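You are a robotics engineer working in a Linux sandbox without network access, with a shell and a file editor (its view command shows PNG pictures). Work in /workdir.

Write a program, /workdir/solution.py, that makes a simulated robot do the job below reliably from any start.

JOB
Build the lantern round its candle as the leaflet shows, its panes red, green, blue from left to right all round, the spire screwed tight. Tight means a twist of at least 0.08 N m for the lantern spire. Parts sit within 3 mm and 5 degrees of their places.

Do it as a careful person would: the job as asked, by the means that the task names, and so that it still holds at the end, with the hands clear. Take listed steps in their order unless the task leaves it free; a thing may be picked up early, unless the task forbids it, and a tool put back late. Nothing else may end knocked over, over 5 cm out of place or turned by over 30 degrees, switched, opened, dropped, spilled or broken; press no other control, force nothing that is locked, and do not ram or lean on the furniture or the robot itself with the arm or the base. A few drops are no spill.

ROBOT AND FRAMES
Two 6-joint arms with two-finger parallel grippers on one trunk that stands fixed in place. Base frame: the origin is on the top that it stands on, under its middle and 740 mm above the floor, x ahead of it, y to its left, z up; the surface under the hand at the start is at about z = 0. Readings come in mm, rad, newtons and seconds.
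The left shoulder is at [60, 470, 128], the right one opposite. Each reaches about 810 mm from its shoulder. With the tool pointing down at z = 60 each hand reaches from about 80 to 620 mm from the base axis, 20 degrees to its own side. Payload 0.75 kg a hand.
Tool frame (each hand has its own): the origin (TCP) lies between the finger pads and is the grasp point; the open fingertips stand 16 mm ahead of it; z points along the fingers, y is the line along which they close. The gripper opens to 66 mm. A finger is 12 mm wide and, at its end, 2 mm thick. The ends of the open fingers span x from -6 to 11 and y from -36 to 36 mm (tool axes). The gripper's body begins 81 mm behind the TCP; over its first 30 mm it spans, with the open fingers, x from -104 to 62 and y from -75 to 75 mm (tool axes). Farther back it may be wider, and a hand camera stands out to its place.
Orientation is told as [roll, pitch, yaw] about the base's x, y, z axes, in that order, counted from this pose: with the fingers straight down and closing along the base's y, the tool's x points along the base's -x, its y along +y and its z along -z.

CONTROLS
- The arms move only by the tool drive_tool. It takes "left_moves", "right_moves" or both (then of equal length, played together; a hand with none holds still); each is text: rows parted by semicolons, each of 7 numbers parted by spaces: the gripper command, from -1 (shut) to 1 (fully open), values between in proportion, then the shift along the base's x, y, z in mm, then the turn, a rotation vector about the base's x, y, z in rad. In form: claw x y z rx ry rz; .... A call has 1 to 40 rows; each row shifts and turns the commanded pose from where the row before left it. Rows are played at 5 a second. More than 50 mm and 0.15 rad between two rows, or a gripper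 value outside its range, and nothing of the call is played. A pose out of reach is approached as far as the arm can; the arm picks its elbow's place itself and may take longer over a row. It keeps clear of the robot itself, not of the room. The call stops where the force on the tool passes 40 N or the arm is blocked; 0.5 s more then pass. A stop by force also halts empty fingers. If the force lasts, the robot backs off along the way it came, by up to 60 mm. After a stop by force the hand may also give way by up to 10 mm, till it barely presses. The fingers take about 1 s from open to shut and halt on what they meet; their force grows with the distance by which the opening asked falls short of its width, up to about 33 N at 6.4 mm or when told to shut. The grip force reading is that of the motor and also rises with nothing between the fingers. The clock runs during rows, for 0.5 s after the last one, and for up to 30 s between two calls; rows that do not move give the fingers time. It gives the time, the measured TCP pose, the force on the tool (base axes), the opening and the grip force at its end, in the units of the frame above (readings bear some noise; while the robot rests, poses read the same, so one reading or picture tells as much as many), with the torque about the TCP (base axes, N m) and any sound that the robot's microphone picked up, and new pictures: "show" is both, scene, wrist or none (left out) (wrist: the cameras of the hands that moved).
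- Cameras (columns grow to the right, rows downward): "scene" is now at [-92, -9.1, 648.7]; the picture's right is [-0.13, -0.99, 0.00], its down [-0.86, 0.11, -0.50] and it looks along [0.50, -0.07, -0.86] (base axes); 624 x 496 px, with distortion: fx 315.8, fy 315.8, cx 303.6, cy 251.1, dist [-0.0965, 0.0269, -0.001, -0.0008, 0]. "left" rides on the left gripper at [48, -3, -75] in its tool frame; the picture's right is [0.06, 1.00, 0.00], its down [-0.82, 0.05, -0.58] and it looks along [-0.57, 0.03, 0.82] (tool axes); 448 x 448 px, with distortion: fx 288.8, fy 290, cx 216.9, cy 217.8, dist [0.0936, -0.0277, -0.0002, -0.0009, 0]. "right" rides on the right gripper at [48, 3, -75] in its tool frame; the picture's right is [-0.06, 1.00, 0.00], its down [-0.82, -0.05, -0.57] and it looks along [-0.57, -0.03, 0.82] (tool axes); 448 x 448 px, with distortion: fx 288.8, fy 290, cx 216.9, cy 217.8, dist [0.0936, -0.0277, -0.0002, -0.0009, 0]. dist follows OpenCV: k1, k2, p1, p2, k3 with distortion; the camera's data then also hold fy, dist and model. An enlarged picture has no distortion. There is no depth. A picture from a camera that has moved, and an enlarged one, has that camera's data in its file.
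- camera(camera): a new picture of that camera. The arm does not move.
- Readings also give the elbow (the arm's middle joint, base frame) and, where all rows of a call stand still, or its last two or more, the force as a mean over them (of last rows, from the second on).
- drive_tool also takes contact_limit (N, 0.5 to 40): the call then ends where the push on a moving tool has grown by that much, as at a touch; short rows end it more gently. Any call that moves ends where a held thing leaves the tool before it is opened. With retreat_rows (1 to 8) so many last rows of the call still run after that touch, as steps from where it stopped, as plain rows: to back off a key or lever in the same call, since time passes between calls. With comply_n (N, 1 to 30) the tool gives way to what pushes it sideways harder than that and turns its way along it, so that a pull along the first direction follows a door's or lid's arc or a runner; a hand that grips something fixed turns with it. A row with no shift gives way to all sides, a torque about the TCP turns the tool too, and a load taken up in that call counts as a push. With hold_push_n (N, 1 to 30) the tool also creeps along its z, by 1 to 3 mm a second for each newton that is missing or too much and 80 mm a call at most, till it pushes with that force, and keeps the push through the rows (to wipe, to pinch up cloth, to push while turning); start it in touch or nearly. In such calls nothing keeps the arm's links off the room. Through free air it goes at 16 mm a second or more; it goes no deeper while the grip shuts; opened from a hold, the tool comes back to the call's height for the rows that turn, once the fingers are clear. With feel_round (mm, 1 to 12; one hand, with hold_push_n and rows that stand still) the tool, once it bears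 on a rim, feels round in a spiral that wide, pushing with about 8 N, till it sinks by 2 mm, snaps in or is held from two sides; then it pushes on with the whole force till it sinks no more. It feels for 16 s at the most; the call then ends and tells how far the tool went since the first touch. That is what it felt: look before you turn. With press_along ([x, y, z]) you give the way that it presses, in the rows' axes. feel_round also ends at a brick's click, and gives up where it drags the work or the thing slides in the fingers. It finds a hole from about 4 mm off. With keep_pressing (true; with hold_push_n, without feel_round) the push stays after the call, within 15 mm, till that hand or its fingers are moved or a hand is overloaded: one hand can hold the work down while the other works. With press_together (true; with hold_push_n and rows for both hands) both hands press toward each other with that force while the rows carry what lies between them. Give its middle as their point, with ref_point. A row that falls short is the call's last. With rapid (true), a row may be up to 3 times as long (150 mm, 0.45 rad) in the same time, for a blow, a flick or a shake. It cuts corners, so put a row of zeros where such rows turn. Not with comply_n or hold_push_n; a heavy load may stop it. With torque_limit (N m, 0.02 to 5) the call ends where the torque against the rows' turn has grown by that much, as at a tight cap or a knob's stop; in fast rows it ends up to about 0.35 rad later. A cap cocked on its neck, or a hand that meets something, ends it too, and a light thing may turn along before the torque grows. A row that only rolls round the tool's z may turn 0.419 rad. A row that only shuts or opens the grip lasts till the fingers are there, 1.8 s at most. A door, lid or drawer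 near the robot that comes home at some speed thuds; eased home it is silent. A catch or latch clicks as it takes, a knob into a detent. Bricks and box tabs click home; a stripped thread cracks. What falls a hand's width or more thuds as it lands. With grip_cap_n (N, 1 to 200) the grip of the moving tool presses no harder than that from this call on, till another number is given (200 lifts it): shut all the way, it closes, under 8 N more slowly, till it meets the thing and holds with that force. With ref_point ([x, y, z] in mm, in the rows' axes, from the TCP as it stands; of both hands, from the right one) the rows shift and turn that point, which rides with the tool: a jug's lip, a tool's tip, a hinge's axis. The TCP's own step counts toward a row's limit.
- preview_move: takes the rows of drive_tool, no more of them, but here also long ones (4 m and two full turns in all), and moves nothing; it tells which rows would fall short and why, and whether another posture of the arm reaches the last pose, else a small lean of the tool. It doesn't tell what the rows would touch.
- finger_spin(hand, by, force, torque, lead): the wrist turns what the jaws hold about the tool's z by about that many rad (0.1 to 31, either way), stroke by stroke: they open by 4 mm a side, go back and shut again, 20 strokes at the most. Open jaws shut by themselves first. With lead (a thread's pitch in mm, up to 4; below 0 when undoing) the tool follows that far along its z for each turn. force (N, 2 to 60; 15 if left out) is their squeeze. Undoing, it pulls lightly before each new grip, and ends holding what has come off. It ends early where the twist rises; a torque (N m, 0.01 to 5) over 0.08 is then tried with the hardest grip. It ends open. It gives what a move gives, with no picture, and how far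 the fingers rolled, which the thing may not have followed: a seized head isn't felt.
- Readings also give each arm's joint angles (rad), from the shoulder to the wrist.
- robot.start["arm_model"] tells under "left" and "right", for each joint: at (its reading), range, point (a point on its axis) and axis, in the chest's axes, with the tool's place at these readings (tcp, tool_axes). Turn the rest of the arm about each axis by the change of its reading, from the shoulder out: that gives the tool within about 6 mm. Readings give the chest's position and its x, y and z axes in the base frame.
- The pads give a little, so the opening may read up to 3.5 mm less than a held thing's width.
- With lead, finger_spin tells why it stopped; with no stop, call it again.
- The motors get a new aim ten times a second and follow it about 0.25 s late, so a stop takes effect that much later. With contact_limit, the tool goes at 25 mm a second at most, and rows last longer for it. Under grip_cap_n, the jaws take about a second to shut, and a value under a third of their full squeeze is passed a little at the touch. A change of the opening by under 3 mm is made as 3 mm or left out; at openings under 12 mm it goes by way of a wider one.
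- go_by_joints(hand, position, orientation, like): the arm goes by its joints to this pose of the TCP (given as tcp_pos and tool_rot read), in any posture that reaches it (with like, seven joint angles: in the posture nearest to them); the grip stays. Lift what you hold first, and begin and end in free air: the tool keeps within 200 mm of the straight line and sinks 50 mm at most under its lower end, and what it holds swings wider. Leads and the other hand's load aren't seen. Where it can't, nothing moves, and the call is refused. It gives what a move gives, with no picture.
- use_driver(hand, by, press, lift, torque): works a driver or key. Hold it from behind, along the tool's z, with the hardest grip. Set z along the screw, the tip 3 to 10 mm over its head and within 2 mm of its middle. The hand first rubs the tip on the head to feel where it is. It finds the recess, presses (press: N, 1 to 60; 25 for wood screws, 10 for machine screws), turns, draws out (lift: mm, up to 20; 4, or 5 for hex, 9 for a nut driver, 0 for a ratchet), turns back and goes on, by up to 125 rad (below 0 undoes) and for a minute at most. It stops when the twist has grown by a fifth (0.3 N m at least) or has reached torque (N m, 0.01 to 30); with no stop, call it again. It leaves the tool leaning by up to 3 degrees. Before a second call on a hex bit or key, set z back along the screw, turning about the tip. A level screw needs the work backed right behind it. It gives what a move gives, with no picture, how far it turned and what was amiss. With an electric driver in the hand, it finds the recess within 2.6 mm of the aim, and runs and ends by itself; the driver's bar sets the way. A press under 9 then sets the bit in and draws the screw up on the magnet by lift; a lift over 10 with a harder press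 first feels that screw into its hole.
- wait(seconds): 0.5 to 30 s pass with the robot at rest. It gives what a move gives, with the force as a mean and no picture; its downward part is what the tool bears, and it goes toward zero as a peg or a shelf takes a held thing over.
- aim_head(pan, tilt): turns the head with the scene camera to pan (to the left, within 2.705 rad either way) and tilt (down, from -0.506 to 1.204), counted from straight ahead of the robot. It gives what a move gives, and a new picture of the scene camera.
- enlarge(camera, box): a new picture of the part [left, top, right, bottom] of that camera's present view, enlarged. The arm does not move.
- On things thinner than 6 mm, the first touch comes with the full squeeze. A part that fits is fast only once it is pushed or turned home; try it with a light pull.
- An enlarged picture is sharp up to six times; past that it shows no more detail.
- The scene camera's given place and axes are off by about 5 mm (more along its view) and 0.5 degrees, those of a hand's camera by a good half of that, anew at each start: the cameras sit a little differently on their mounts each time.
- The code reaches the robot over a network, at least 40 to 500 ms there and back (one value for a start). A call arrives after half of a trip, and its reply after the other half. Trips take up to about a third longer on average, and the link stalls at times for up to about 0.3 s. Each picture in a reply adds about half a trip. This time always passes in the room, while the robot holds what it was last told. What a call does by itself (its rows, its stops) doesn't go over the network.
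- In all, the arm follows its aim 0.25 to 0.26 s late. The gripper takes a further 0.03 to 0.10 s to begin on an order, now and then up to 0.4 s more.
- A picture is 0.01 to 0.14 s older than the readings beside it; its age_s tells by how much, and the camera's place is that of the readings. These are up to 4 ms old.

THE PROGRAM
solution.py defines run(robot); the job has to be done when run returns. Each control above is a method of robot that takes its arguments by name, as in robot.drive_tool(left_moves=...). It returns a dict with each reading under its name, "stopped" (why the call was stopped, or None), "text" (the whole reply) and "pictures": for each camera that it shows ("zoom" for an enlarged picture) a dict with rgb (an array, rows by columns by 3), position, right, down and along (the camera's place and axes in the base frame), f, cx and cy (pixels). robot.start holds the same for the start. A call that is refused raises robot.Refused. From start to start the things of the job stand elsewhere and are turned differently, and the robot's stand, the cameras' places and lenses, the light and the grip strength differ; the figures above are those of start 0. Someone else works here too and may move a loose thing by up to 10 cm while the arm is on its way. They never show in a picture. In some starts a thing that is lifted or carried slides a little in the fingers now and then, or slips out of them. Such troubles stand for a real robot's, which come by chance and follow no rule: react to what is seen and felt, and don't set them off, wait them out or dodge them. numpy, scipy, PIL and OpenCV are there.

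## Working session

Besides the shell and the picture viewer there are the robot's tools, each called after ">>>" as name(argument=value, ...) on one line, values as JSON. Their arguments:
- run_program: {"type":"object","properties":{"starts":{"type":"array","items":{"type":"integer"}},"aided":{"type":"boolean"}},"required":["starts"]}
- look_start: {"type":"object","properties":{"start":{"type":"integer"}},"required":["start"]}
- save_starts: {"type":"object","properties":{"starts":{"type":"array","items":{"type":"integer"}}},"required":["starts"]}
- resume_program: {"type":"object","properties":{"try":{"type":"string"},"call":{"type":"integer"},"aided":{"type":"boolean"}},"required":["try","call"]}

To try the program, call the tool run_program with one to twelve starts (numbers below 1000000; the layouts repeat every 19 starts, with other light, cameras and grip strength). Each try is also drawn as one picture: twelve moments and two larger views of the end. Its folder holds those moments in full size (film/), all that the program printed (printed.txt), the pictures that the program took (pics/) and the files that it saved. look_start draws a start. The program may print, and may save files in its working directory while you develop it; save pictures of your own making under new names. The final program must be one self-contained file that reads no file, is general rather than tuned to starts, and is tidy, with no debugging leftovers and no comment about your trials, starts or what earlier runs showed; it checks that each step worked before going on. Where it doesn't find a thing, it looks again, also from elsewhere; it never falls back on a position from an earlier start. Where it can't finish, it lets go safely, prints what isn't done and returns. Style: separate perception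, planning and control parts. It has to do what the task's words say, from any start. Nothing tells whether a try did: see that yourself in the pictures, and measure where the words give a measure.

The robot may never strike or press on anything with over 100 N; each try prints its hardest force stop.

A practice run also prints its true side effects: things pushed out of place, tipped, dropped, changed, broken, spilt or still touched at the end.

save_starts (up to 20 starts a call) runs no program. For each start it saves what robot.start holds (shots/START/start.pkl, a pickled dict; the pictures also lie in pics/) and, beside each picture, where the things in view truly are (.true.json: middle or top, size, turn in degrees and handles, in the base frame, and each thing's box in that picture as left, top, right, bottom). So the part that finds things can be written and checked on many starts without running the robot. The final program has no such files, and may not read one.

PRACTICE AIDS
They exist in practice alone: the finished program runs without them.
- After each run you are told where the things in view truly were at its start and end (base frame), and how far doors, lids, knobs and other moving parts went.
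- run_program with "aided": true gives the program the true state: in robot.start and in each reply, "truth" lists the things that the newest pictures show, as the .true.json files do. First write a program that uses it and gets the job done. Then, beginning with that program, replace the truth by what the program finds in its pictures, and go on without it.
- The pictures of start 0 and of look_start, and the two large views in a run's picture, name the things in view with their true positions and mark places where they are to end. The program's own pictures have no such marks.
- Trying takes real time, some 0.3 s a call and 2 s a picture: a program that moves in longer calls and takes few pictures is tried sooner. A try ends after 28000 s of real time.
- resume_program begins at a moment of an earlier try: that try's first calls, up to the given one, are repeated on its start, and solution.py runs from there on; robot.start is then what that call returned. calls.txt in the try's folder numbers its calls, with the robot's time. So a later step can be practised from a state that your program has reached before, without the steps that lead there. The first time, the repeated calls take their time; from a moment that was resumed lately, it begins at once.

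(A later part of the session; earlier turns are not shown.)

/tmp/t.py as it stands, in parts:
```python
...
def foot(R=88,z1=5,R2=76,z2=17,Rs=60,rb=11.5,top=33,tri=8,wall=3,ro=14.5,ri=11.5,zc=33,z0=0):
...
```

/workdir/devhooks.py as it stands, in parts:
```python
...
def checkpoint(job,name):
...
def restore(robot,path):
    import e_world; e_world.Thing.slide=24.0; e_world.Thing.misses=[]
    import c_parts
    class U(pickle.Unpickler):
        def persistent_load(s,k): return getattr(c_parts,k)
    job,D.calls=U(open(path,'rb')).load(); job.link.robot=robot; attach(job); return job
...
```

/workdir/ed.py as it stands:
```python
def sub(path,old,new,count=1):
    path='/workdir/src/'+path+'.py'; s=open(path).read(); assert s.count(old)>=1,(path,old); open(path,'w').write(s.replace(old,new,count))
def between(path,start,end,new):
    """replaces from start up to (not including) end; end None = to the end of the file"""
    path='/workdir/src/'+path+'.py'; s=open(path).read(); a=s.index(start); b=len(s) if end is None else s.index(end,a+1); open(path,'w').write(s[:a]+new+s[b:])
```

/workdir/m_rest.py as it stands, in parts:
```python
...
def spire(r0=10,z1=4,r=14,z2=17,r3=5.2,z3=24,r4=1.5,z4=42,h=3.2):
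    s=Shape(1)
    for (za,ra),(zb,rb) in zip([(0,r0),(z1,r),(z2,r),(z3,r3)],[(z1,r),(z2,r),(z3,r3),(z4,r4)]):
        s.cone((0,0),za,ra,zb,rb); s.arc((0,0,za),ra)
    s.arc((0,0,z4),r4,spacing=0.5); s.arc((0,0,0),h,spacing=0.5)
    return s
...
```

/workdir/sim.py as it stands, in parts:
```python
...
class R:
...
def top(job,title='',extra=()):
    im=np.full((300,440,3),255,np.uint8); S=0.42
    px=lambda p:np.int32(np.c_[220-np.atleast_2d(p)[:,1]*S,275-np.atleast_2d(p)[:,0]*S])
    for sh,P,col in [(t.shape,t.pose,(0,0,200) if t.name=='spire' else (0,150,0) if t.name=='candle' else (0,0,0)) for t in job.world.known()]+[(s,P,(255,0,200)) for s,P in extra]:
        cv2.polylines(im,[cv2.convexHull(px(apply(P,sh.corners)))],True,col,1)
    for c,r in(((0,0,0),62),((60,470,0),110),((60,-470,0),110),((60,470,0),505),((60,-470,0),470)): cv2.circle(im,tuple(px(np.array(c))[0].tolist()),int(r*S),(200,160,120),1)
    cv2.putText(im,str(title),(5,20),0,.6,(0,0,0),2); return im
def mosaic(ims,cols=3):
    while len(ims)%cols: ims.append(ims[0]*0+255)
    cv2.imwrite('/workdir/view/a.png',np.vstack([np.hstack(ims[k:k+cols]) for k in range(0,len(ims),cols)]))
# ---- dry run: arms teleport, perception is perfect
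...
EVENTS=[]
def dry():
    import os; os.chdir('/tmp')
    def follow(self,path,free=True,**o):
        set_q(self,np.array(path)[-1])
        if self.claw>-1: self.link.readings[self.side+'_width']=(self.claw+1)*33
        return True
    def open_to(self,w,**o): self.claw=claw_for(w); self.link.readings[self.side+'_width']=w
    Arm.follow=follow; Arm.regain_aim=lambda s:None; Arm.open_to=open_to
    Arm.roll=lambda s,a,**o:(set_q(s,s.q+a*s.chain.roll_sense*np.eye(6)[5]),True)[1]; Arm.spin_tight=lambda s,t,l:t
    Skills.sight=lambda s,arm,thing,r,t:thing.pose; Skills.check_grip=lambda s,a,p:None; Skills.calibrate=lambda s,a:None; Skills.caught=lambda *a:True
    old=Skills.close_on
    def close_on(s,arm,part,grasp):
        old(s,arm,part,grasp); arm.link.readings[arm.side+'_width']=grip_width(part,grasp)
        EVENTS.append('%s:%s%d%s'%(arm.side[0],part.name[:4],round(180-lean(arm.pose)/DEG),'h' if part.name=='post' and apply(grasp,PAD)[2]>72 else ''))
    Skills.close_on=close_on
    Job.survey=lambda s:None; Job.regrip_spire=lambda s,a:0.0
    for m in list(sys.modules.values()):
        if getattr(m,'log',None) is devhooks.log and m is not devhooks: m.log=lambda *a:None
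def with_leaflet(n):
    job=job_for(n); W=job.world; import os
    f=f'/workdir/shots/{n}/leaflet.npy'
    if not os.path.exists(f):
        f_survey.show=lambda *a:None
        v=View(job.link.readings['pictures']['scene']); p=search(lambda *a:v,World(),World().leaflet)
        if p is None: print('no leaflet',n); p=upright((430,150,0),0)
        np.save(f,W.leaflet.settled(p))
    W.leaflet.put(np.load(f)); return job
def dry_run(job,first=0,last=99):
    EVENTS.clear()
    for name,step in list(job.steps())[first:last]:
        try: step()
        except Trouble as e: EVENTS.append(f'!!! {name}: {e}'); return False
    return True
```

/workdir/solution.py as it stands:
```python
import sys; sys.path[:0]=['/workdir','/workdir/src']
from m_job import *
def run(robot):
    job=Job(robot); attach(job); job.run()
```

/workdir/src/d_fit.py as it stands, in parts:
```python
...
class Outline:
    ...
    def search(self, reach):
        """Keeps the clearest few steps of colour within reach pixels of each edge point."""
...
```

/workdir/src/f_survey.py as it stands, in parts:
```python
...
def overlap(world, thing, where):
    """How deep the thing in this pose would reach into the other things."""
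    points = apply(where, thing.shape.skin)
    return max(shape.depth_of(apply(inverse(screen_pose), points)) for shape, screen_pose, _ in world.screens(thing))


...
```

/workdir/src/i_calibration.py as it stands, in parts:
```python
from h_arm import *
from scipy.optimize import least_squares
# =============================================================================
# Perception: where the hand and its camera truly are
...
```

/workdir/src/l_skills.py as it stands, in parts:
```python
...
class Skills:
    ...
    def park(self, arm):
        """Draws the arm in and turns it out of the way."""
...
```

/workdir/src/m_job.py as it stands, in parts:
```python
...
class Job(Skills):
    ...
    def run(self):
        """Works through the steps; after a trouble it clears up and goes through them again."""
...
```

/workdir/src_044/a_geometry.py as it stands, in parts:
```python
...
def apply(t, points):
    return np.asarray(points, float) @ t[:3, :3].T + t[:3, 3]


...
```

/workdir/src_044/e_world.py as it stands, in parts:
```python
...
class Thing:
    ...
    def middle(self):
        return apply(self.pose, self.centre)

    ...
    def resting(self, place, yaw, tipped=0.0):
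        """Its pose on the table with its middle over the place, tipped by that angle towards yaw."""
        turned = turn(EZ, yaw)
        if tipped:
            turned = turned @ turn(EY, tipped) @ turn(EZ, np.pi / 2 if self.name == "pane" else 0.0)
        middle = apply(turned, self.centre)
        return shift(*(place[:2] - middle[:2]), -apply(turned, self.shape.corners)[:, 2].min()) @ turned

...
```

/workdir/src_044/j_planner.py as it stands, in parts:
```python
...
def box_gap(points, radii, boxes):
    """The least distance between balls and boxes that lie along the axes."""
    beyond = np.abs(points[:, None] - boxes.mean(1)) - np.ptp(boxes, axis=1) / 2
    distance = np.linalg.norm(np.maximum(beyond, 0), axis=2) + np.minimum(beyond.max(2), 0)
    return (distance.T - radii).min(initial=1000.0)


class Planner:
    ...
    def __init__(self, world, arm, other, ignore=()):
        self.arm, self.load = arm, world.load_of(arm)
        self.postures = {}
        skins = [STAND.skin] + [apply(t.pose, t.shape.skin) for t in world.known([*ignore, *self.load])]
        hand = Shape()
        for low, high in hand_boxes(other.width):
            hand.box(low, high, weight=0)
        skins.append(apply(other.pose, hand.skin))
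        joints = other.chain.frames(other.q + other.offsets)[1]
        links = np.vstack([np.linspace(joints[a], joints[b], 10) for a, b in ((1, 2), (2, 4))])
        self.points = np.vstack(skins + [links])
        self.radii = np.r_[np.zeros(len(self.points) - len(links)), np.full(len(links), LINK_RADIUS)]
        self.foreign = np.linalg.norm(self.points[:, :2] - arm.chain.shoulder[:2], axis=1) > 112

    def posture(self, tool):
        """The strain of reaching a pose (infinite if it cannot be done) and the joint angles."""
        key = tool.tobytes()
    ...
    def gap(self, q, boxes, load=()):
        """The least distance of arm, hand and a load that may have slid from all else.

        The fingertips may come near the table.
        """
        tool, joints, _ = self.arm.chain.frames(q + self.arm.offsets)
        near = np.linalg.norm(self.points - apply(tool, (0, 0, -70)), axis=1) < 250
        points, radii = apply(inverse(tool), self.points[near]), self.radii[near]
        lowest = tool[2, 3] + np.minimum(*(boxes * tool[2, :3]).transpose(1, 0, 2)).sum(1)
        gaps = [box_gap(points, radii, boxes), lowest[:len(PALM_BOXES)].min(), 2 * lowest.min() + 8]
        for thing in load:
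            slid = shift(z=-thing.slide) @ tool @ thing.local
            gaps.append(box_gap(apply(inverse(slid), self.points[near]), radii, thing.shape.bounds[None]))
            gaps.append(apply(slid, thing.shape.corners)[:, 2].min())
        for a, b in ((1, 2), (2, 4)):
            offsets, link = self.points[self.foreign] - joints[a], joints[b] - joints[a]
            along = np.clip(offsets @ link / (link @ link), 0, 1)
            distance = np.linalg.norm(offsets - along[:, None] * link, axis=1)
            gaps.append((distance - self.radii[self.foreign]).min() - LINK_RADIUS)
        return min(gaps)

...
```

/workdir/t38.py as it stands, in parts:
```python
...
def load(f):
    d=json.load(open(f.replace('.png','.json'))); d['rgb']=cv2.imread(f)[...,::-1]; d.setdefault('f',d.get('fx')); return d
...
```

```bash
cd /workdir && cp -r src src_052 && cat t30.py && cat > t40.py <<'EOF'
"""dry: parts dropped at random lying places. usage: t40.py name first last [per]"""
from sim import *
import copy
dry()
name=sys.argv[1]; per=int(sys.argv[4]) if len(sys.argv)>4 else 3
STEP={'candle':2,'post':6,'pane':12,'spire':16}
def state(n):
    import os,c_parts
    f=f'/tmp/st_{n}_{STEP[name]}.pkl'
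    if not os.path.exists(f):
        job=with_leaflet(n); assert dry_run(job,0,STEP[name]),EVENTS
        job.link.readings.pop('pictures'); job.head=None
        for a in job.arms: a.lens=None
        checkpoint(job,'x%d'%os.getpid()); os.rename('ck/x%d.pkl'%os.getpid(),f)
    r=R(); r.start={}; return restore(r,f)
ims=[]; good=tot=0
for n in range(int(sys.argv[2]),int(sys.argv[3])):
    for j in range(per):
        rng=np.random.default_rng(n*100+j); job=state(n); W=job.world
        if name=='post': part=min([p for p in W.posts if p.holder is not W.foot],key=lambda p:np.linalg.norm(p.middle-W.foot.middle))
        elif name=='pane': part=min([p for p in W.panes if p.holder is not W.foot and p.colour=='red'],key=lambda p:p.middle[1])
        else: part=getattr(W,name)
        start=part.middle
        for a in job.arms: job.park(a)
        while True:
            place=start+rng.random()*(W.foot.middle-start)+rng.normal(0,60,3)
            tip=116.6 if name=='spire' and rng.random()<0.5 else 90
            P=part.resting(place,rng.random()*6.28,tip*DEG)
            if overlap(W,part,P)<0.01: break
        part.put(P); t=time.time(); before=top(job,f'{n}/{j}',[(part.shape,P)])
        ok=dry_run(job,STEP[name],STEP[name]+1); tot+=1; good+=ok
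        if not ok or '-v' in sys.argv: print(n,j,place[:2].round(),tip,' '.join(EVENTS),'%.0fs'%(time.time()-t),flush=True)
        if not ok: ims.append(before)
print(name,good,'of',tot)
if ims: mosaic(ims[:12]); import os; os.rename('/workdir/view/a.png',f'/workdir/view/{name}.png')
EOF
(time timeout 550 python t40.py spire 0 19 3) > /tmp/o1 2>&1 & (time timeout 550 python t40.py post 0 19 3) > /tmp/o2 2>&1; wait; cat /tmp/o1 /tmp/o2
```

```text
from sim import *
dry()
for n in map(int,sys.argv[1:]):
    t=time.time(); job=with_leaflet(n); dry_run(job); print(n,'%.0fs'%(time.time()-t),np.round(job.world.foot.middle[:2]),' '.join(EVENTS),flush=True)
1 0 [268.  12.] 90 !!! screw the spire tight: the left arm has no grasp for the spire 9s
Traceback (most recent call last):
  File "/workdir/t40.py", line 19, in <module>
    rng=np.random.default_rng(n*100+j); job=state(n); W=job.world
                                            ~~~~~^^^
  File "/workdir/t40.py", line 11, in state
    job=with_leaflet(n); assert dry_run(job,0,STEP[name]),EVENTS
                                ~~~~~~~^^^^^^^^^^^^^^^^^^
  File "/workdir/sim.py", line 62, in dry_run
    try: step()
         ~~~~^^
  File "/workdir/src/m_job.py", line 26, in <lambda>
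    yield f"slide in pane {k + 1} ({PANE_COLOURS[k % 3]})", lambda index=k: self.fit_pane(index)
                                                                            ~~~~~~~~~~~~~^^^^^^^
  File "/workdir/src/m_job.py", line 231, in fit_pane
    self.fit(arm, min(panes, key=lambda pane: (pane.holder is world.pane_rack, pane.middle[1])), world.foot, seat)
    ~~~~~~~~^^^^^^^^^^^^^^^^^^^^^^^^^^^^^^^^^^^^^^^^^^^^^^^^^^^^^^^^^^^^^^^^^^^^^^^^^^^^^^^^^^^^^^^^^^^^^^^^^^^^^^
  File "/workdir/src/m_job.py", line 184, in fit
    self.insert(arm, part, base, part.likes(seat))
    ~~~~~~~~~~~^^^^^^^^^^^^^^^^^^^^^^^^^^^^^^^^^^^
  File "/workdir/src/l_skills.py", line 313, in insert
    self.check_seat(arm, part)
    ~~~~~~~~~~~~~~~^^^^^^^^^^^
  File "/workdir/src/l_skills.py", line 318, in check_seat
    view, screens = arm.look(apply(part.pose, part.shape.corners), 4), self.world.screens(part) + [arm.fingers()]
                    ~~~~~~~~^^^^^^^^^^^^^^^^^^^^^^^^^^^^^^^^^^^^^^^^^
  File "/workdir/src/h_arm.py", line 258, in look
    return View(self.link.picture(self.side, frame(self.lens, camera, points, border)), camera, self.grey)
                ~~~~~~~~~~~~~~~~~^^^^^^^^^^^^^^^^^^^^^^^^^^^^^^^^^^^^^^^^^^^^^^^^^^^^^
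  File "/workdir/src/h_arm.py", line 36, in picture
    return self.call("enlarge", camera=camera, box=[int(round(v)) for v in box])["pictures"]["zoom"]
           ~~~~~~~~~^^^^^^^^^^^^^^^^^^^^^^^^^^^^^^^^^^^^^^^^^^^^^^^^^^^^^^^^^^^^
  File "/workdir/src/h_arm.py", line 27, in call
    reply = getattr(self.robot, name)(**arguments)
            ~~~~~~~^^^^^^^^^^^^^^^^^^
AttributeError: 'R' object has no attribute 'enlarge'

real	4m27.483s
user	3m53.937s
sys	0m29.931s
1 1 [68. 27.] 90 !!! set post 4 in its socket: the left arm has no grasp for the post 26s
6 0 [184.  85.] 90 !!! set post 4 in its socket: the left arm has no grasp for the post 25s
8 1 [342.  22.] 90 !!! set post 4 in its socket: the left arm has no grasp for the post 29s
8 2 [281. -45.] 90 !!! set post 4 in its socket: the right arm has no grasp for the post 15s
9 1 [290. 203.] 90 !!! set post 4 in its socket: the left arm has no grasp for the post 27s
9 2 [210. 111.] 90 !!! set post 4 in its socket: the left arm has no grasp for the post 29s
10 1 [431. 245.] 90 !!! set post 4 in its socket: the left arm has no grasp for the post 16s

real	9m10.008s
user	8m42.813s
sys	0m23.219s
```

```bash
cd /workdir && for d in runs/0*_start*; do [ -f $d/log.txt ] && grep -H -B3 "left the tool" $d/log.txt | grep -v TROUBLE | grep -E "STOPPED|at (post|pane|roof|spire|candle)" | cut -c1-170; done | tail -30; grep -A25 "STOPPED.*left the tool" runs/044_start93/log.txt | cut -c1-150 | head -40
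```

```text
runs/016_start0/log.txt:  36.1 c18 STOPPED drive_tool stopped in row 9 (left hand): the held thing left the tool; the commanded pose is now the measured one
runs/017_start0/log.txt:  45.5 c20 STOPPED drive_tool stopped in row 11 (left hand): the held thing left the tool; the commanded pose is now the measured one
runs/028_start0/log.txt- 450.4 c230 at spire [ 1.63 -1.27 -2.64 -0.15  0.23 -0.04] tilt 0.32
runs/028_start0/log.txt: 452.7 c233 STOPPED drive_tool stopped in row 7 (right hand): the held thing left the tool; the commanded pose is now the measured one
runs/029_start0/log.txt: 550.2 c288 STOPPED drive_tool stopped in row 10 (right hand): the held thing left the tool; the commanded pose is now the measured one
runs/033_start27/log.txt: 686.1 c359 STOPPED drive_tool stopped in row 8 (right hand): the held thing left the tool; the commanded pose is now the measured one
runs/034_start27/log.txt: 683.3 c356 STOPPED drive_tool stopped in row 7 (right hand): the held thing left the tool; the commanded pose is now the measured one
runs/038_start49/log.txt- 300.9 c153 at post [-0.63 -0.05  0.77 -0.36 -0.17 -0.12] tilt 10.37
runs/038_start49/log.txt: 302.3 c155 STOPPED drive_tool stopped in row 7 (left hand): the held thing left the tool; the commanded pose is now the measured one
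runs/044_start93/log.txt- 711.8 c347 at spire [ 0.01 -0.14  0.32 -0.16 -0.18 -0.05] tilt 0.31
runs/044_start93/log.txt: 713.1 c349 STOPPED drive_tool stopped in row 6 (left hand): the held thing left the tool; the commanded pose is now the measured one
runs/052_start239/log.txt- 858.6 c363 at spire [ 0.82  0.06  0.38 -0.02 -0.05 -0.24] tilt 0.08
runs/052_start239/log.txt: 864.8 c367 STOPPED drive_tool stopped in row 7 (right hand): the held thing left the tool; the commanded pose is now the measured one
runs/052_start97/log.txt- 626.6 c365 at roof [-0.21 -1.57 -2.5  -0.3   0.13  0.  ] tilt 23.77
runs/052_start97/log.txt: 627.9 c367 STOPPED drive_tool stopped in row 6 (right hand): the held thing left the tool; the commanded pose is now the measured one
runs/052_start97/log.txt- 665.5 c387 at roof [-0.89 -0.86 -1.73 -0.38  0.13 -0.01] tilt 23.83
runs/052_start97/log.txt: 666.8 c389 STOPPED drive_tool stopped in row 6 (right hand): the held thing left the tool; the commanded pose is now the measured one
runs/052_start97/log.txt- 755.5 c434 at spire [-0.15 -0.58 -0.94 -0.27 -0.   -0.35] tilt 0.54
runs/052_start97/log.txt: 760.9 c438 STOPPED drive_tool stopped in row 7 (left hand): the held thing left the tool; the commanded pose is now the measured one
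 713.1 c349 STOPPED drive_tool stopped in row 6 (left hand): the held thing left the tool; the commanded pose is now the measured one
 714.8 c349 TROUBLE the left arm was held up (stopped in row 6 (left hand): the held thing left the tool; the commanded pose is now the measured one)
 714.8 c349   from arrive < move < lift < fetch < fit_spire
 724.2 c356 [90] search spire [0.92 0.76 0.78 0.57] sup 0.90 n 0 
 724.2 c356 found spire [ 88.34 216.71  21.  ] 0.00 
 724.2 c356 == screw the spire tight
 737.9 c359 [91] spire sup 0.84 n 212 [ 6.77 -4.32  0.42 -0.03  0.02 -0.  ]
 742.9 c360 at spire [ 1.07 -0.42 -0.04 -0.16  0.02  0.2 ] tilt 0.20
 744.4 c361 width 27.90
 754.0 c365 [92] held spire sup 0.93 n 200 [-0.35  0.16  0.21 -0.18  0.21 -0.01]
 754.0 c366 [93] roof sup 0.90 n 359 [ 3.04 -3.69 -0.14  0.13 -0.12 -0.35]
 757.8 c367   over [ 0.15 -0.07 16.57]
 759.9 c368   lower 2.00 [ 0.03 -0.34  3.79] [ 2.2 -9.5  4.2]
 759.9 c369 [94] roof sup 0.92 n 237 [ 0.19 -0.05 -0.34 -0.09 -0.07 -0.12]
 763.2 c373 [95] roof sup 0.90 n 232 [ 1.11 -0.67  3.58 -0.62 -0.36 -0.19]
 763.2 c373   lifted 3.96 followed True
 771.8 c378 [96] roof sup 0.86 n 501 [ 0.52  0.6  -0.27 -0.33 -0.2  -1.03]
 771.8 c379 [97] spire sup 0.94 n 226 [-0.32  0.15  0.17 -0.15  0.53 -0.  ]
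 771.8 c379   regrip [ 0.25 -0.18  0.76  0.19 -0.14  0.  ] spire [ 0.05 -0.11  3.56]
 777.1 c381   stroke 3.56 27.70 [0.03 0.02 0.01]
 780.9 c384 [98] roof sup 0.92 n 527 [-0.3  -0.26 -0.13  0.07  0.1  -2.35]
 780.9 c385 [99] spire sup 0.93 n 225 [ 0.09  0.13 -0.45 -0.13  0.09  0.  ]
 780.9 c385   regrip [ 1.06 -0.48  2.26  0.04 -0.22  0.  ] spire [ 0.19 -0.03  3.11]
 787.7 c388   stroke 3.11 28.40 [0.08 0.   0.04]
 791.6 c391 [100] roof sup 0.92 n 539 [-0.1   0.36  0.1   0.1  -0.13  0.39]
 791.6 c392 [101] spire sup 0.96 n 233 [ 0.03  0.06 -0.45 -0.12  0.1   0.  ]
```

```bash
cd /workdir && cat > t41.py <<'EOF'
import re,glob,sys
for d in sorted(glob.glob('runs/04[0-9]_start*')+glob.glob('runs/05[0-9]_start*')):
    try: L=open(d+'/log.txt').read().splitlines()
    except: continue
    out=[]; last=None; n=0
    for l in L:
        m=re.search(r' at (\w+) \[',l)
        if m: last=m.group(1); n+=1
        m=re.search(r'held (\w+) sup \S+ n \d+ \[(.*)\]',l)
        if m and last:
            v=[float(x) for x in m.group(2).split()]
            if v[2]<-5: out.append('%s#%d:%.0f'%(last,n,v[2]))
            last=None
        if 'STOPPED' in l and 'left the tool' in l: out.append('%s#%d:OUT'%(last,n))
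    if out: print(d[5:],' '.join(out))
EOF
python t41.py
```

```text
040_start57 pane#9:-5
040_start59 post#7:-32 post#8:-28 pane#12:-5
040_start62 post#4:-21
040_start64 post#3:-23 post#4:-31 post#6:-24 pane#10:-7
041_start66 pane#10:-6 pane#11:-7
041_start67 roof#16:-5
041_start69 post#8:-31
041_start70 post#9:-29
041_start71 post#3:-26 pane#12:-6
044_start78 pane#8:-8
044_start86 pane#14:-6 pane#17:-5
044_start93 post#7:-28 pane#11:-6 spire#17:OUT
048_start104 post#9:-21 pane#13:-6
048_start88 post#4:-28
052_start209 pane#10:-5
052_start217 post#10:-17
052_start236 pane#16:-6
052_start239 pane#15:-8 roof#17:-7 spire#18:OUT
052_start97 post#3:-10 roof#15:OUT roof#16:OUT spire#19:OUT
```

```bash
cd /workdir && grep -A22 "CHECKPOINT 15" runs/052_start239/log.txt | cut -c1-170; grep -B1 -A4 "spire#\|left the tool" runs/052_start97/log.txt | grep -E "found|STOP" | cut -c1-120; cat > t42.py <<'EOF'
from sim import *
dry()
r=R(); r.start={}
job=restore(r,'/workdir/runs/052_start239/ck/15.pkl'); W=job.world
print(W.spire.middle,W.foot.middle)
import pickle,glob
f=sorted(glob.glob('/workdir/runs/052_start239/ov/*.pkl'))[-1]; d=pickle.load(open(f,'rb')); print(d['tag'],d['found'])
im=top(job,'239',[(W.spire.shape,d['found'])]); cv2.imwrite('/workdir/view/a.png',np.hstack([cv2.resize(im,None,fx=2,fy=2),cv2.resize(cv2.imread(f.replace('pkl','jpg')),(600,600))]))
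EOF
python t42.py
```

```text
 843.9 c359 CHECKPOINT 15 call 359
 843.9 c359 == screw the spire tight
 853.5 c362 [96] spire sup 0.93 n 232 [-6.14  0.15  0.94  0.21 -0.19 -0.  ]
 858.6 c363 at spire [ 0.82  0.06  0.38 -0.02 -0.05 -0.24] tilt 0.08
 860.4 c364 width 26.60
 864.8 c367 STOPPED drive_tool stopped in row 7 (right hand): the held thing left the tool; the commanded pose is now the measured one
 867.5 c367 TROUBLE the right arm was held up (stopped in row 7 (right hand): the held thing left the tool; the commanded pose is now the measured one)
 867.5 c367   from arrive < swing < align < enter < fit_spire
 880.4 c374 [97] search spire [0.69 0.63 0.49 0.66 0.64 0.45] sup 0.94 n 0 
 880.4 c374 found spire [427.   -20.45  10.78] 115.92 
 880.4 c374 == screw the spire tight
 880.4 c374 lay out 13 [array([395., -75.]), array([350., -75.]), array([ 395., -120.])]
 902.8 c377 [98] spire sup 0.98 n 273 [-11.2    6.91  -0.11   0.46   0.16   0.97]
 902.8 c377 TROUBLE the right arm has no grasp for the spire
 902.8 c377   from take < lay_out < stand < fetch < fit_spire
 907.3 c379 == screw the spire tight
 907.3 c379 lay out 36 [array([395., -75.]), array([350., -75.]), array([ 395., -120.])]
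 922.3 c382 [99] spire sup 0.97 n 301 [ 0.69 -0.06 -0.9   0.07 -0.18 -0.1 ]
 922.3 c382 TROUBLE the right arm has no grasp for the spire
 922.3 c382   from take < lay_out < stand < fetch < fit_spire
 926.5 c384 == screw the spire tight
 926.5 c384 lay out 36 [array([395., -75.]), array([350., -75.]), array([ 395., -120.])]
 940.6 c387 [100] spire sup 0.97 n 301 [-0.71  0.3   0.96  0.03  0.02  0.08]
 627.9 c367 STOPPED drive_tool stopped in row 6 (right hand): the held thing left the tool; the commanded pose is now th
 639.8 c374 found roof [ 496.62 -108.17   40.  ] 0.00 
 666.8 c389 STOPPED drive_tool stopped in row 6 (right hand): the held thing left the tool; the commanded pose is now th
 678.3 c396 found roof [ 552.04 -150.06   40.  ] 0.00 
 760.9 c438 STOPPED drive_tool stopped in row 7 (left hand): the held thing left the tool; the commanded pose is now the
 771.6 c446 found spire [191.42 185.3   13.99] 90.15 
[349.91 -77.17  21.21] [177.66 -30.51  17.13]
spire [[ -0.42  -0.52   0.75 399.89]
 [ -0.15   0.85   0.51 -23.75]
 [ -0.9    0.1   -0.43  19.84]
 [  0.     0.     0.     1.  ]]
```

View /workdir/view/a.png

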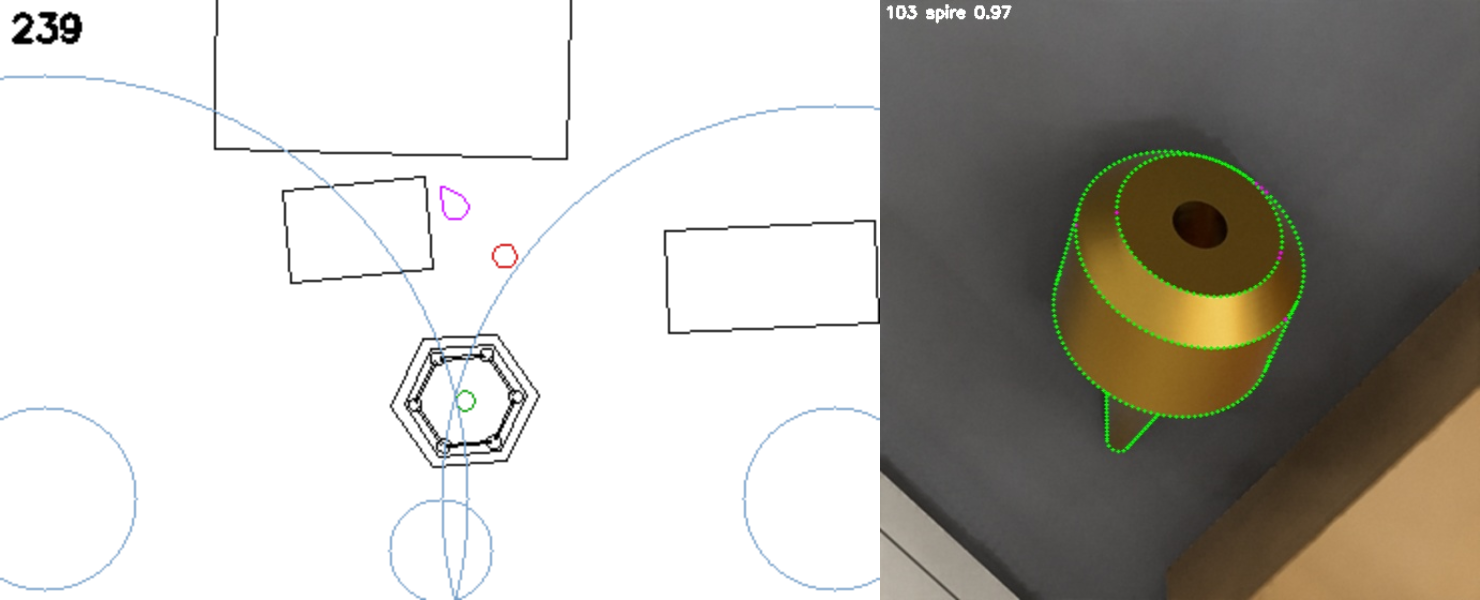

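```bash
cd /workdir && cat src/g_kin.py | sed -n 1,80p; sed -i 's/Job.survey=lambda s:None;/Job.survey=lambda s:None; Skills.check_seat=lambda *a:None;/' sim.py; python -c "
import cProfile,pstats,sys
sys.argv=['t40.py','post','3','4','3','-v']
cProfile.run(open('/workdir/t40.py').read(),'/tmp/prof')
pstats.Stats('/tmp/prof').sort_stats('cumtime').print_stats(22)" | cut -c1-150 | tail -36
```

```text
from a_geometry import *
# =============================================================================
# Control: the arms' kinematics
# =============================================================================

JOINTS = [0, 1, 3, 4, 5, 6]
LEVER = np.array([1, 1, 1, 200, 200, 200.0])


def tool_pose(position, angles):
    return pose(position, Rotation.from_euler("xyz", angles).as_matrix() @ FINGERS_DOWN)


class Chain:
    """The six joints of one arm: waist, shoulder, elbow and a wrist whose three axes meet."""

    def __init__(self, start, side):
        model = start["arm_model"][side]
        chest = pose(start["chest position"], np.array(start["chest axes"], float).T)
        self.limits = np.array(model["range"])[JOINTS]
        self.points = apply(chest, np.array(model["point"])[JOINTS])
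        self.axes = unit(np.array(model["axis"])[JOINTS]) @ chest[:3, :3].T
        self.tool = chest @ pose(model["tcp"], Rotation.from_matrix(np.array(model["tool_axes"]).T).as_matrix())
        self.tool, self.points, self.axes = self.frames(-np.array(model["at"])[JOINTS])
        self.shoulder = self.points[1]
        self.wrist_in_tool = apply(inverse(self.tool), self.points[4])

    @property
    def roll_sense(self):
        """Whether the last joint turns with the tool's z axis (1) or against it (-1)."""
        return np.sign(self.axes[5] @ self.tool[:3, 2])

    def frames(self, q):
        """The tool's pose, and a point on the axis and the axis of each joint."""
        moved = np.eye(4)
        points, axes = [], []
        for point, axis, angle in zip(self.points, self.axes, q):
            points.append(apply(moved, point))
            axes.append(moved[:3, :3] @ axis)
            about = rotation(axis * angle)
            moved = moved @ pose(point - about @ point, about)
        return moved @ self.tool, np.array(points), np.array(axes)

    def forward(self, q):
        return self.frames(q)[0]

    def jacobian(self, q):
        tool, points, axes = self.frames(q)
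        return np.vstack([np.cross(axes, tool[:3, 3] - points).T, axes.T])

    def step(self, q, error):
        """The change of the joint angles that moves the tool by a small error."""
        jacobian = self.jacobian(q) * LEVER[:, None]
        return np.linalg.solve(jacobian.T @ jacobian + np.eye(6), jacobian.T @ (error * LEVER))

    def stretch(self, tool):
        """How far the wrist is from the shoulder."""
        return np.linalg.norm(apply(tool, self.wrist_in_tool) - self.shoulder)

    def solve(self, tool):
        """The joint angles for a pose, with the elbow up and the wrist bent forward; or None."""
        upper, fore = self.points[2] - self.shoulder, self.points[4] - self.points[2]
        wrist = apply(tool, self.wrist_in_tool) - self.shoulder
        a, b, c = np.linalg.norm([upper, fore, wrist], axis=1)
        if not abs(a - b) < c < a + b:
            return None
        upper_rise = np.arctan2(wrist[2], np.hypot(*wrist[:2])) + np.arccos((a * a + c * c - b * b) / (2 * a * c))
        fore_rise = upper_rise - np.arccos((c * c - a * a - b * b) / (2 * a * b))
        q0 = heading(wrist) * np.sign(self.axes[0][2])
        q1 = np.arctan2(upper[2], upper[0]) - upper_rise
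        q2 = np.arctan2(fore[2], fore[0]) - fore_rise - q1
        frame = np.c_[self.axes[3], self.axes[4], np.cross(self.axes[3], self.axes[4])]
        forearm = rotation(self.axes[0] * q0) @ rotation(self.axes[1] * (q1 + q2))
        m = frame.T @ forearm.T @ tool[:3, :3] @ self.tool[:3, :3].T @ frame
        return np.array([q0, q1, q2, np.arctan2(m[1, 0], -m[2, 0]),
                         np.arccos(np.clip(m[0, 0], -1, 1)), np.arctan2(m[0, 1], m[0, 2])])
3 0 [266. 277.] 90 l:post42h l:post0 5s
3 1 [198.  87.] 90 l:post15h l:post35h l:post0 32s
3 2 [232. 245.] 90 l:post35h l:post0 5s
post 3 of 3
Mon Dec 28 19:55:30 2026    /tmp/prof

         7891564 function calls (7872500 primitive calls) in 43.279 seconds

   Ordered by: cumulative time
   List reduced from 2756 to 22 due to restriction <22>

   ncalls  tottime  percall  cumtime  percall filename:lineno(function)
    530/1    0.006    0.000   43.282   43.282 {built-in method builtins.exec}
        3    0.000    0.000   42.014   14.005 /workdir/sim.py:59(dry_run)
        3    0.000    0.000   42.013   14.004 /workdir/src/m_job.py:24(<lambda>)
        3    0.000    0.000   42.013   14.004 /workdir/src/m_job.py:219(fit_post)
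        3    0.000    0.000   42.012   14.004 /workdir/src/m_job.py:182(fit)
        3    0.000    0.000   40.932   13.644 /workdir/src/m_job.py:170(fetch)
        3    0.001    0.000   36.495   12.165 /workdir/src/m_job.py:136(stand)
       55    0.031    0.001   36.248    0.659 /workdir/src/k_grasps.py:66(plan_transfer)
     7969    7.454    0.001   35.058    0.004 /workdir/src/j_planner.py:64(gap)
       59    0.185    0.003   34.364    0.582 /workdir/src/j_planner.py:85(choose)
        1    0.001    0.001   26.950   26.950 /workdir/src/m_job.py:123(lay_out)
        1    0.008    0.008   24.354   24.354 /workdir/src/k_grasps.py:86(plan_lying_places)
    10358    4.544    0.000   20.720    0.002 /workdir/src/j_planner.py:24(box_gap)
   269561   19.910    0.000   19.910    0.000 {method 'reduce' of 'numpy.ufunc' objects}
       19    0.007    0.000   11.911    0.627 /workdir/src/k_grasps.py:81(plan_grasp)
        7    0.005    0.001   11.432    1.633 /workdir/src/l_skills.py:127(take)
    24426    0.023    0.000   10.442    0.000 {method 'max' of 'numpy.ndarray' objects}
       17    0.002    0.000    4.240    0.249 /workdir/src/j_planner.py:109(route)
       82    0.013    0.000    4.068    0.050 /workdir/src/j_planner.py:114(shortfall)
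    89407    0.264    0.000    3.654    0.000 /workdir/src/j_planner.py:48(posture)
```

```bash
cd /workdir && cat > /tmp/e.py <<'EOF'
from ed import *
sub('j_planner','''    beyond = np.abs(points[:, None] - boxes.mean(1)) - np.ptp(boxes, axis=1) / 2
    distance = np.linalg.norm(np.maximum(beyond, 0), axis=2) + np.minimum(beyond.max(2), 0)
    return (distance.T - radii).min(initial=1000.0)
''','''    beyond = np.abs(points.T.copy() - boxes.mean(1)[..., None]) - np.ptp(boxes, axis=1)[..., None] / 2
    distance = np.sqrt((np.maximum(beyond, 0) ** 2).sum(1)) + np.minimum(beyond.max(1), 0)
    return (distance - radii).min(initial=1000.0)
''')
sub('j_planner','''        self.foreign = np.linalg.norm(self.points[:, :2] - arm.chain.shoulder[:2], axis=1) > 112
''','''        foreign = np.linalg.norm(self.points[:, :2] - arm.chain.shoulder[:2], axis=1) > 112
        self.beside_links = self.points[foreign].T.copy(), self.radii[foreign] + LINK_RADIUS
        self.tree = cKDTree(self.points)
''')
sub('j_planner','''        near = np.linalg.norm(self.points - apply(tool, (0, 0, -70)), axis=1) < 250
''','''        near = np.array(self.tree.query_ball_point(apply(tool, (0, 0, -70)), 250), int)
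''')
sub('j_planner','''        for a, b in ((1, 2), (2, 4)):
            offsets, link = self.points[self.foreign] - joints[a], joints[b] - joints[a]
            along = np.clip(offsets @ link / (link @ link), 0, 1)
            distance = np.linalg.norm(offsets - along[:, None] * link, axis=1)
            gaps.append((distance - self.radii[self.foreign]).min() - LINK_RADIUS)
''','''        points, radii = self.beside_links
        for a, b in ((1, 2), (2, 4)):
            offsets, link = points - joints[a][:, None], joints[b] - joints[a]
            along = np.clip(link @ offsets / (link @ link), 0, 1)
            gaps.append((np.linalg.norm(offsets - np.outer(link, along), axis=0) - radii).min())
''')
sub('j_planner','from h_arm import *\n','from h_arm import *\nfrom scipy.spatial import cKDTree\n')
EOF
python /tmp/e.py; cat build.py src/header.txt; python -c "
import cProfile,pstats,sys
sys.argv=['t40.py','post','3','4','3','-v']
cProfile.run(open('/workdir/t40.py').read(),'/tmp/prof')
pstats.Stats('/tmp/prof').sort_stats('tottime').print_stats(8)" | cut -c1-150 | tail -20
```

```text
"""concatenates src/*.py into solution.py (build.py [out])"""
import glob,re,sys
imports,parts=set(),[]
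for path in sorted(glob.glob('/workdir/src/[a-z]_*.py')):
    lines=[]
    for line in open(path).read().split('\n'):
        if line.rstrip().endswith('# dev') or re.match(r'from [a-z]_\w+ import \*',line): continue
        if re.match(r'(from [\w.]+ )?import ',line): imports.add(line); continue
        lines.append(line)
    parts.append('\n'.join(lines).strip('\n'))
std=sorted((l for l in imports if re.search(r'\b(re|functools|itertools|math)\b',l)),key=lambda l:(l[0]!='i',l))
ext=sorted(imports-set(std),key=lambda l:(l[0]!='i',l))
text=open('/workdir/src/header.txt').read()+'\n'.join(std)+'\n\n'+'\n'.join(ext)+'\n\n'+'\n\n\n'.join(parts)+'\n\n\ndef run(robot):\n    Job(robot).run()\n'
compile(text,'solution.py','exec'); open(sys.argv[1] if len(sys.argv)>1 else '/workdir/solution.py','w').write(text); print(text.count('\n'),'lines')
"""Builds the six-sided lantern round its candle.

Perception fits edge models of the parts to pictures, planning chooses grasps and ways that keep clear of all
known things, and control moves the soft arms. The job at the end of the file checks each step before the next.
Lengths are in mm and angles in rad; a pose is a 4 x 4 matrix in the base frame.
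"""
3 2 [232. 245.] 90 l:post35h l:post0 3s
post 3 of 3
Mon Dec 28 19:55:57 2026    /tmp/prof

         7922806 function calls (7903742 primitive calls) in 15.421 seconds

   Ordered by: internal time
   List reduced from 2764 to 8 due to restriction <8>

   ncalls  tottime  percall  cumtime  percall filename:lineno(function)
    10358    2.411    0.000    3.142    0.000 /workdir/src/j_planner.py:25(box_gap)
     7969    1.683    0.000    7.418    0.001 /workdir/src/j_planner.py:67(gap)
   269711    1.217    0.000    1.217    0.000 {method 'reduce' of 'numpy.ufunc' objects}
    23833    0.823    0.000    3.253    0.000 /workdir/src/g_kin.py:60(solve)
   121407    0.796    0.000    0.796    0.000 {Rodrigues}
   140497    0.574    0.000    0.616    0.000 /workdir/src/a_geometry.py:64(apply)
   223305    0.565    0.000    0.565    0.000 {built-in method numpy.array}
```

```bash
cd /workdir && grep -E "found (roof|spire)|\] roof sup|\] spire sup|at roof|at spire|down" runs/052_start97/log.txt | cut -c1-130 | head -24; grep -E "found (roof|spire)|\] spire sup|at spire|down" runs/044_start93/log.txt | cut -c1-130 | head -12; ls runs/052_start97
```

```text
  35.8 c20 found roof [ 497.83 -107.39   40.  ] 0.00 
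  39.2 c22 found spire [189.6  360.83  14.  ] 90.01 
 623.8 c364 [105] roof sup 0.91 n 490 [ 6.53 -9.14  2.38  0.32  0.24 -1.15]
 626.6 c365 at roof [-0.21 -1.57 -2.5  -0.3   0.13  0.  ] tilt 23.77
 639.8 c374 found roof [ 496.62 -108.17   40.  ] 0.00 
 646.6 c377 [107] roof sup 0.12 n 56 [-6.92 -7.93 -0.66  0.25 -0.7   1.54]
 655.2 c383 found roof [ 538.44 -155.31   40.  ] 0.00 
 662.7 c386 [109] roof sup 0.92 n 494 [ 7.01 -9.59  2.81  0.4   0.16 -1.02]
 665.5 c387 at roof [-0.89 -0.86 -1.73 -0.38  0.13 -0.01] tilt 23.83
 678.3 c396 found roof [ 552.04 -150.06   40.  ] 0.00 
 684.8 c399 [111] roof sup 0.91 n 492 [ 6.81 -9.5   2.72  0.43  0.16 -0.96]
 687.5 c400 at roof [-0.42 -1.   -2.45 -0.26  0.07  0.07] tilt 24.00
 710.0 c415 [114] roof sup 0.91 n 468 [-0.17 -0.07 -0.43  0.1  -0.09 -0.11]
 721.7 c420 [115] spire sup 0.87 n 237 [13.14 -6.37  0.13  0.   -0.2  -0.48]
 724.7 c421 at spire [-0.87  0.43 -0.11 -0.17  0.17 -0.07] tilt 27.98
 739.1 c427   down [-0.9  -0.07  1.19  0.03 -0.28 -0.02] [-5.6 -1.8 13.2]
 741.8 c430 [117] spire sup 0.96 n 275 [-0.11 -0.58  0.84 -0.05  0.3  -0.  ]
 751.2 c433 [118] spire sup 0.88 n 221 [-1.76 -1.74 -0.9  -0.21 -0.16  0.  ]
 755.5 c434 at spire [-0.15 -0.58 -0.94 -0.27 -0.   -0.35] tilt 0.54
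 771.6 c446 found spire [191.42 185.3   13.99] 90.15 
 796.7 c449 [121] spire sup 0.83 n 240 [11.38 -5.05 -0.05 -0.19  0.02  0.15]
 799.9 c450 at spire [-0.03 -0.2   0.71  0.06  0.06 -0.09] tilt 0.06
 811.3 c456   down [ 0.55  0.06  0.34  0.12  0.14 -0.16] [-0.8  0.8 16.2]
 814.0 c459 [123] spire sup 0.92 n 262 [-0.75 -0.64  0.06 -0.08  0.14 -0.29]
  40.8 c21 found roof [ 413.96 -211.44   40.  ] 0.00 
  43.8 c23 found spire [ 89.24 266.14  14.  ] 90.07 
 677.9 c333 [86] spire sup 0.90 n 261 [ 6.39 -4.28 -0.12 -0.02  0.41 -0.01]
 681.4 c334 at spire [ 0.03 -0.15  0.74 -0.04  0.24 -0.03] tilt 34.41
 696.5 c340   down [-0.16  1.57  0.12  0.07 -0.01  0.08] [-3.1  2.4 11.4]
 699.5 c343 [88] spire sup 0.95 n 274 [-0.4  -0.3   0.25 -0.25  0.35 -0.  ]
 706.8 c346 [89] spire sup 0.88 n 217 [ 0.23  0.25 -0.28  0.15 -0.33  0.  ]
 711.8 c347 at spire [ 0.01 -0.14  0.32 -0.16 -0.18 -0.05] tilt 0.31
 724.2 c356 found spire [ 88.34 216.71  21.  ] 0.00 
 737.9 c359 [91] spire sup 0.84 n 212 [ 6.77 -4.32  0.42 -0.03  0.02 -0.  ]
 742.9 c360 at spire [ 1.07 -0.42 -0.04 -0.16  0.02  0.2 ] tilt 0.20
 771.8 c379 [97] spire sup 0.94 n 226 [-0.32  0.15  0.17 -0.15  0.53 -0.  ]
calls.txt
ck
film
film.png
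lag.pkl
log.txt
ov
pics
play.pkl
printed.txt
solution.py
```

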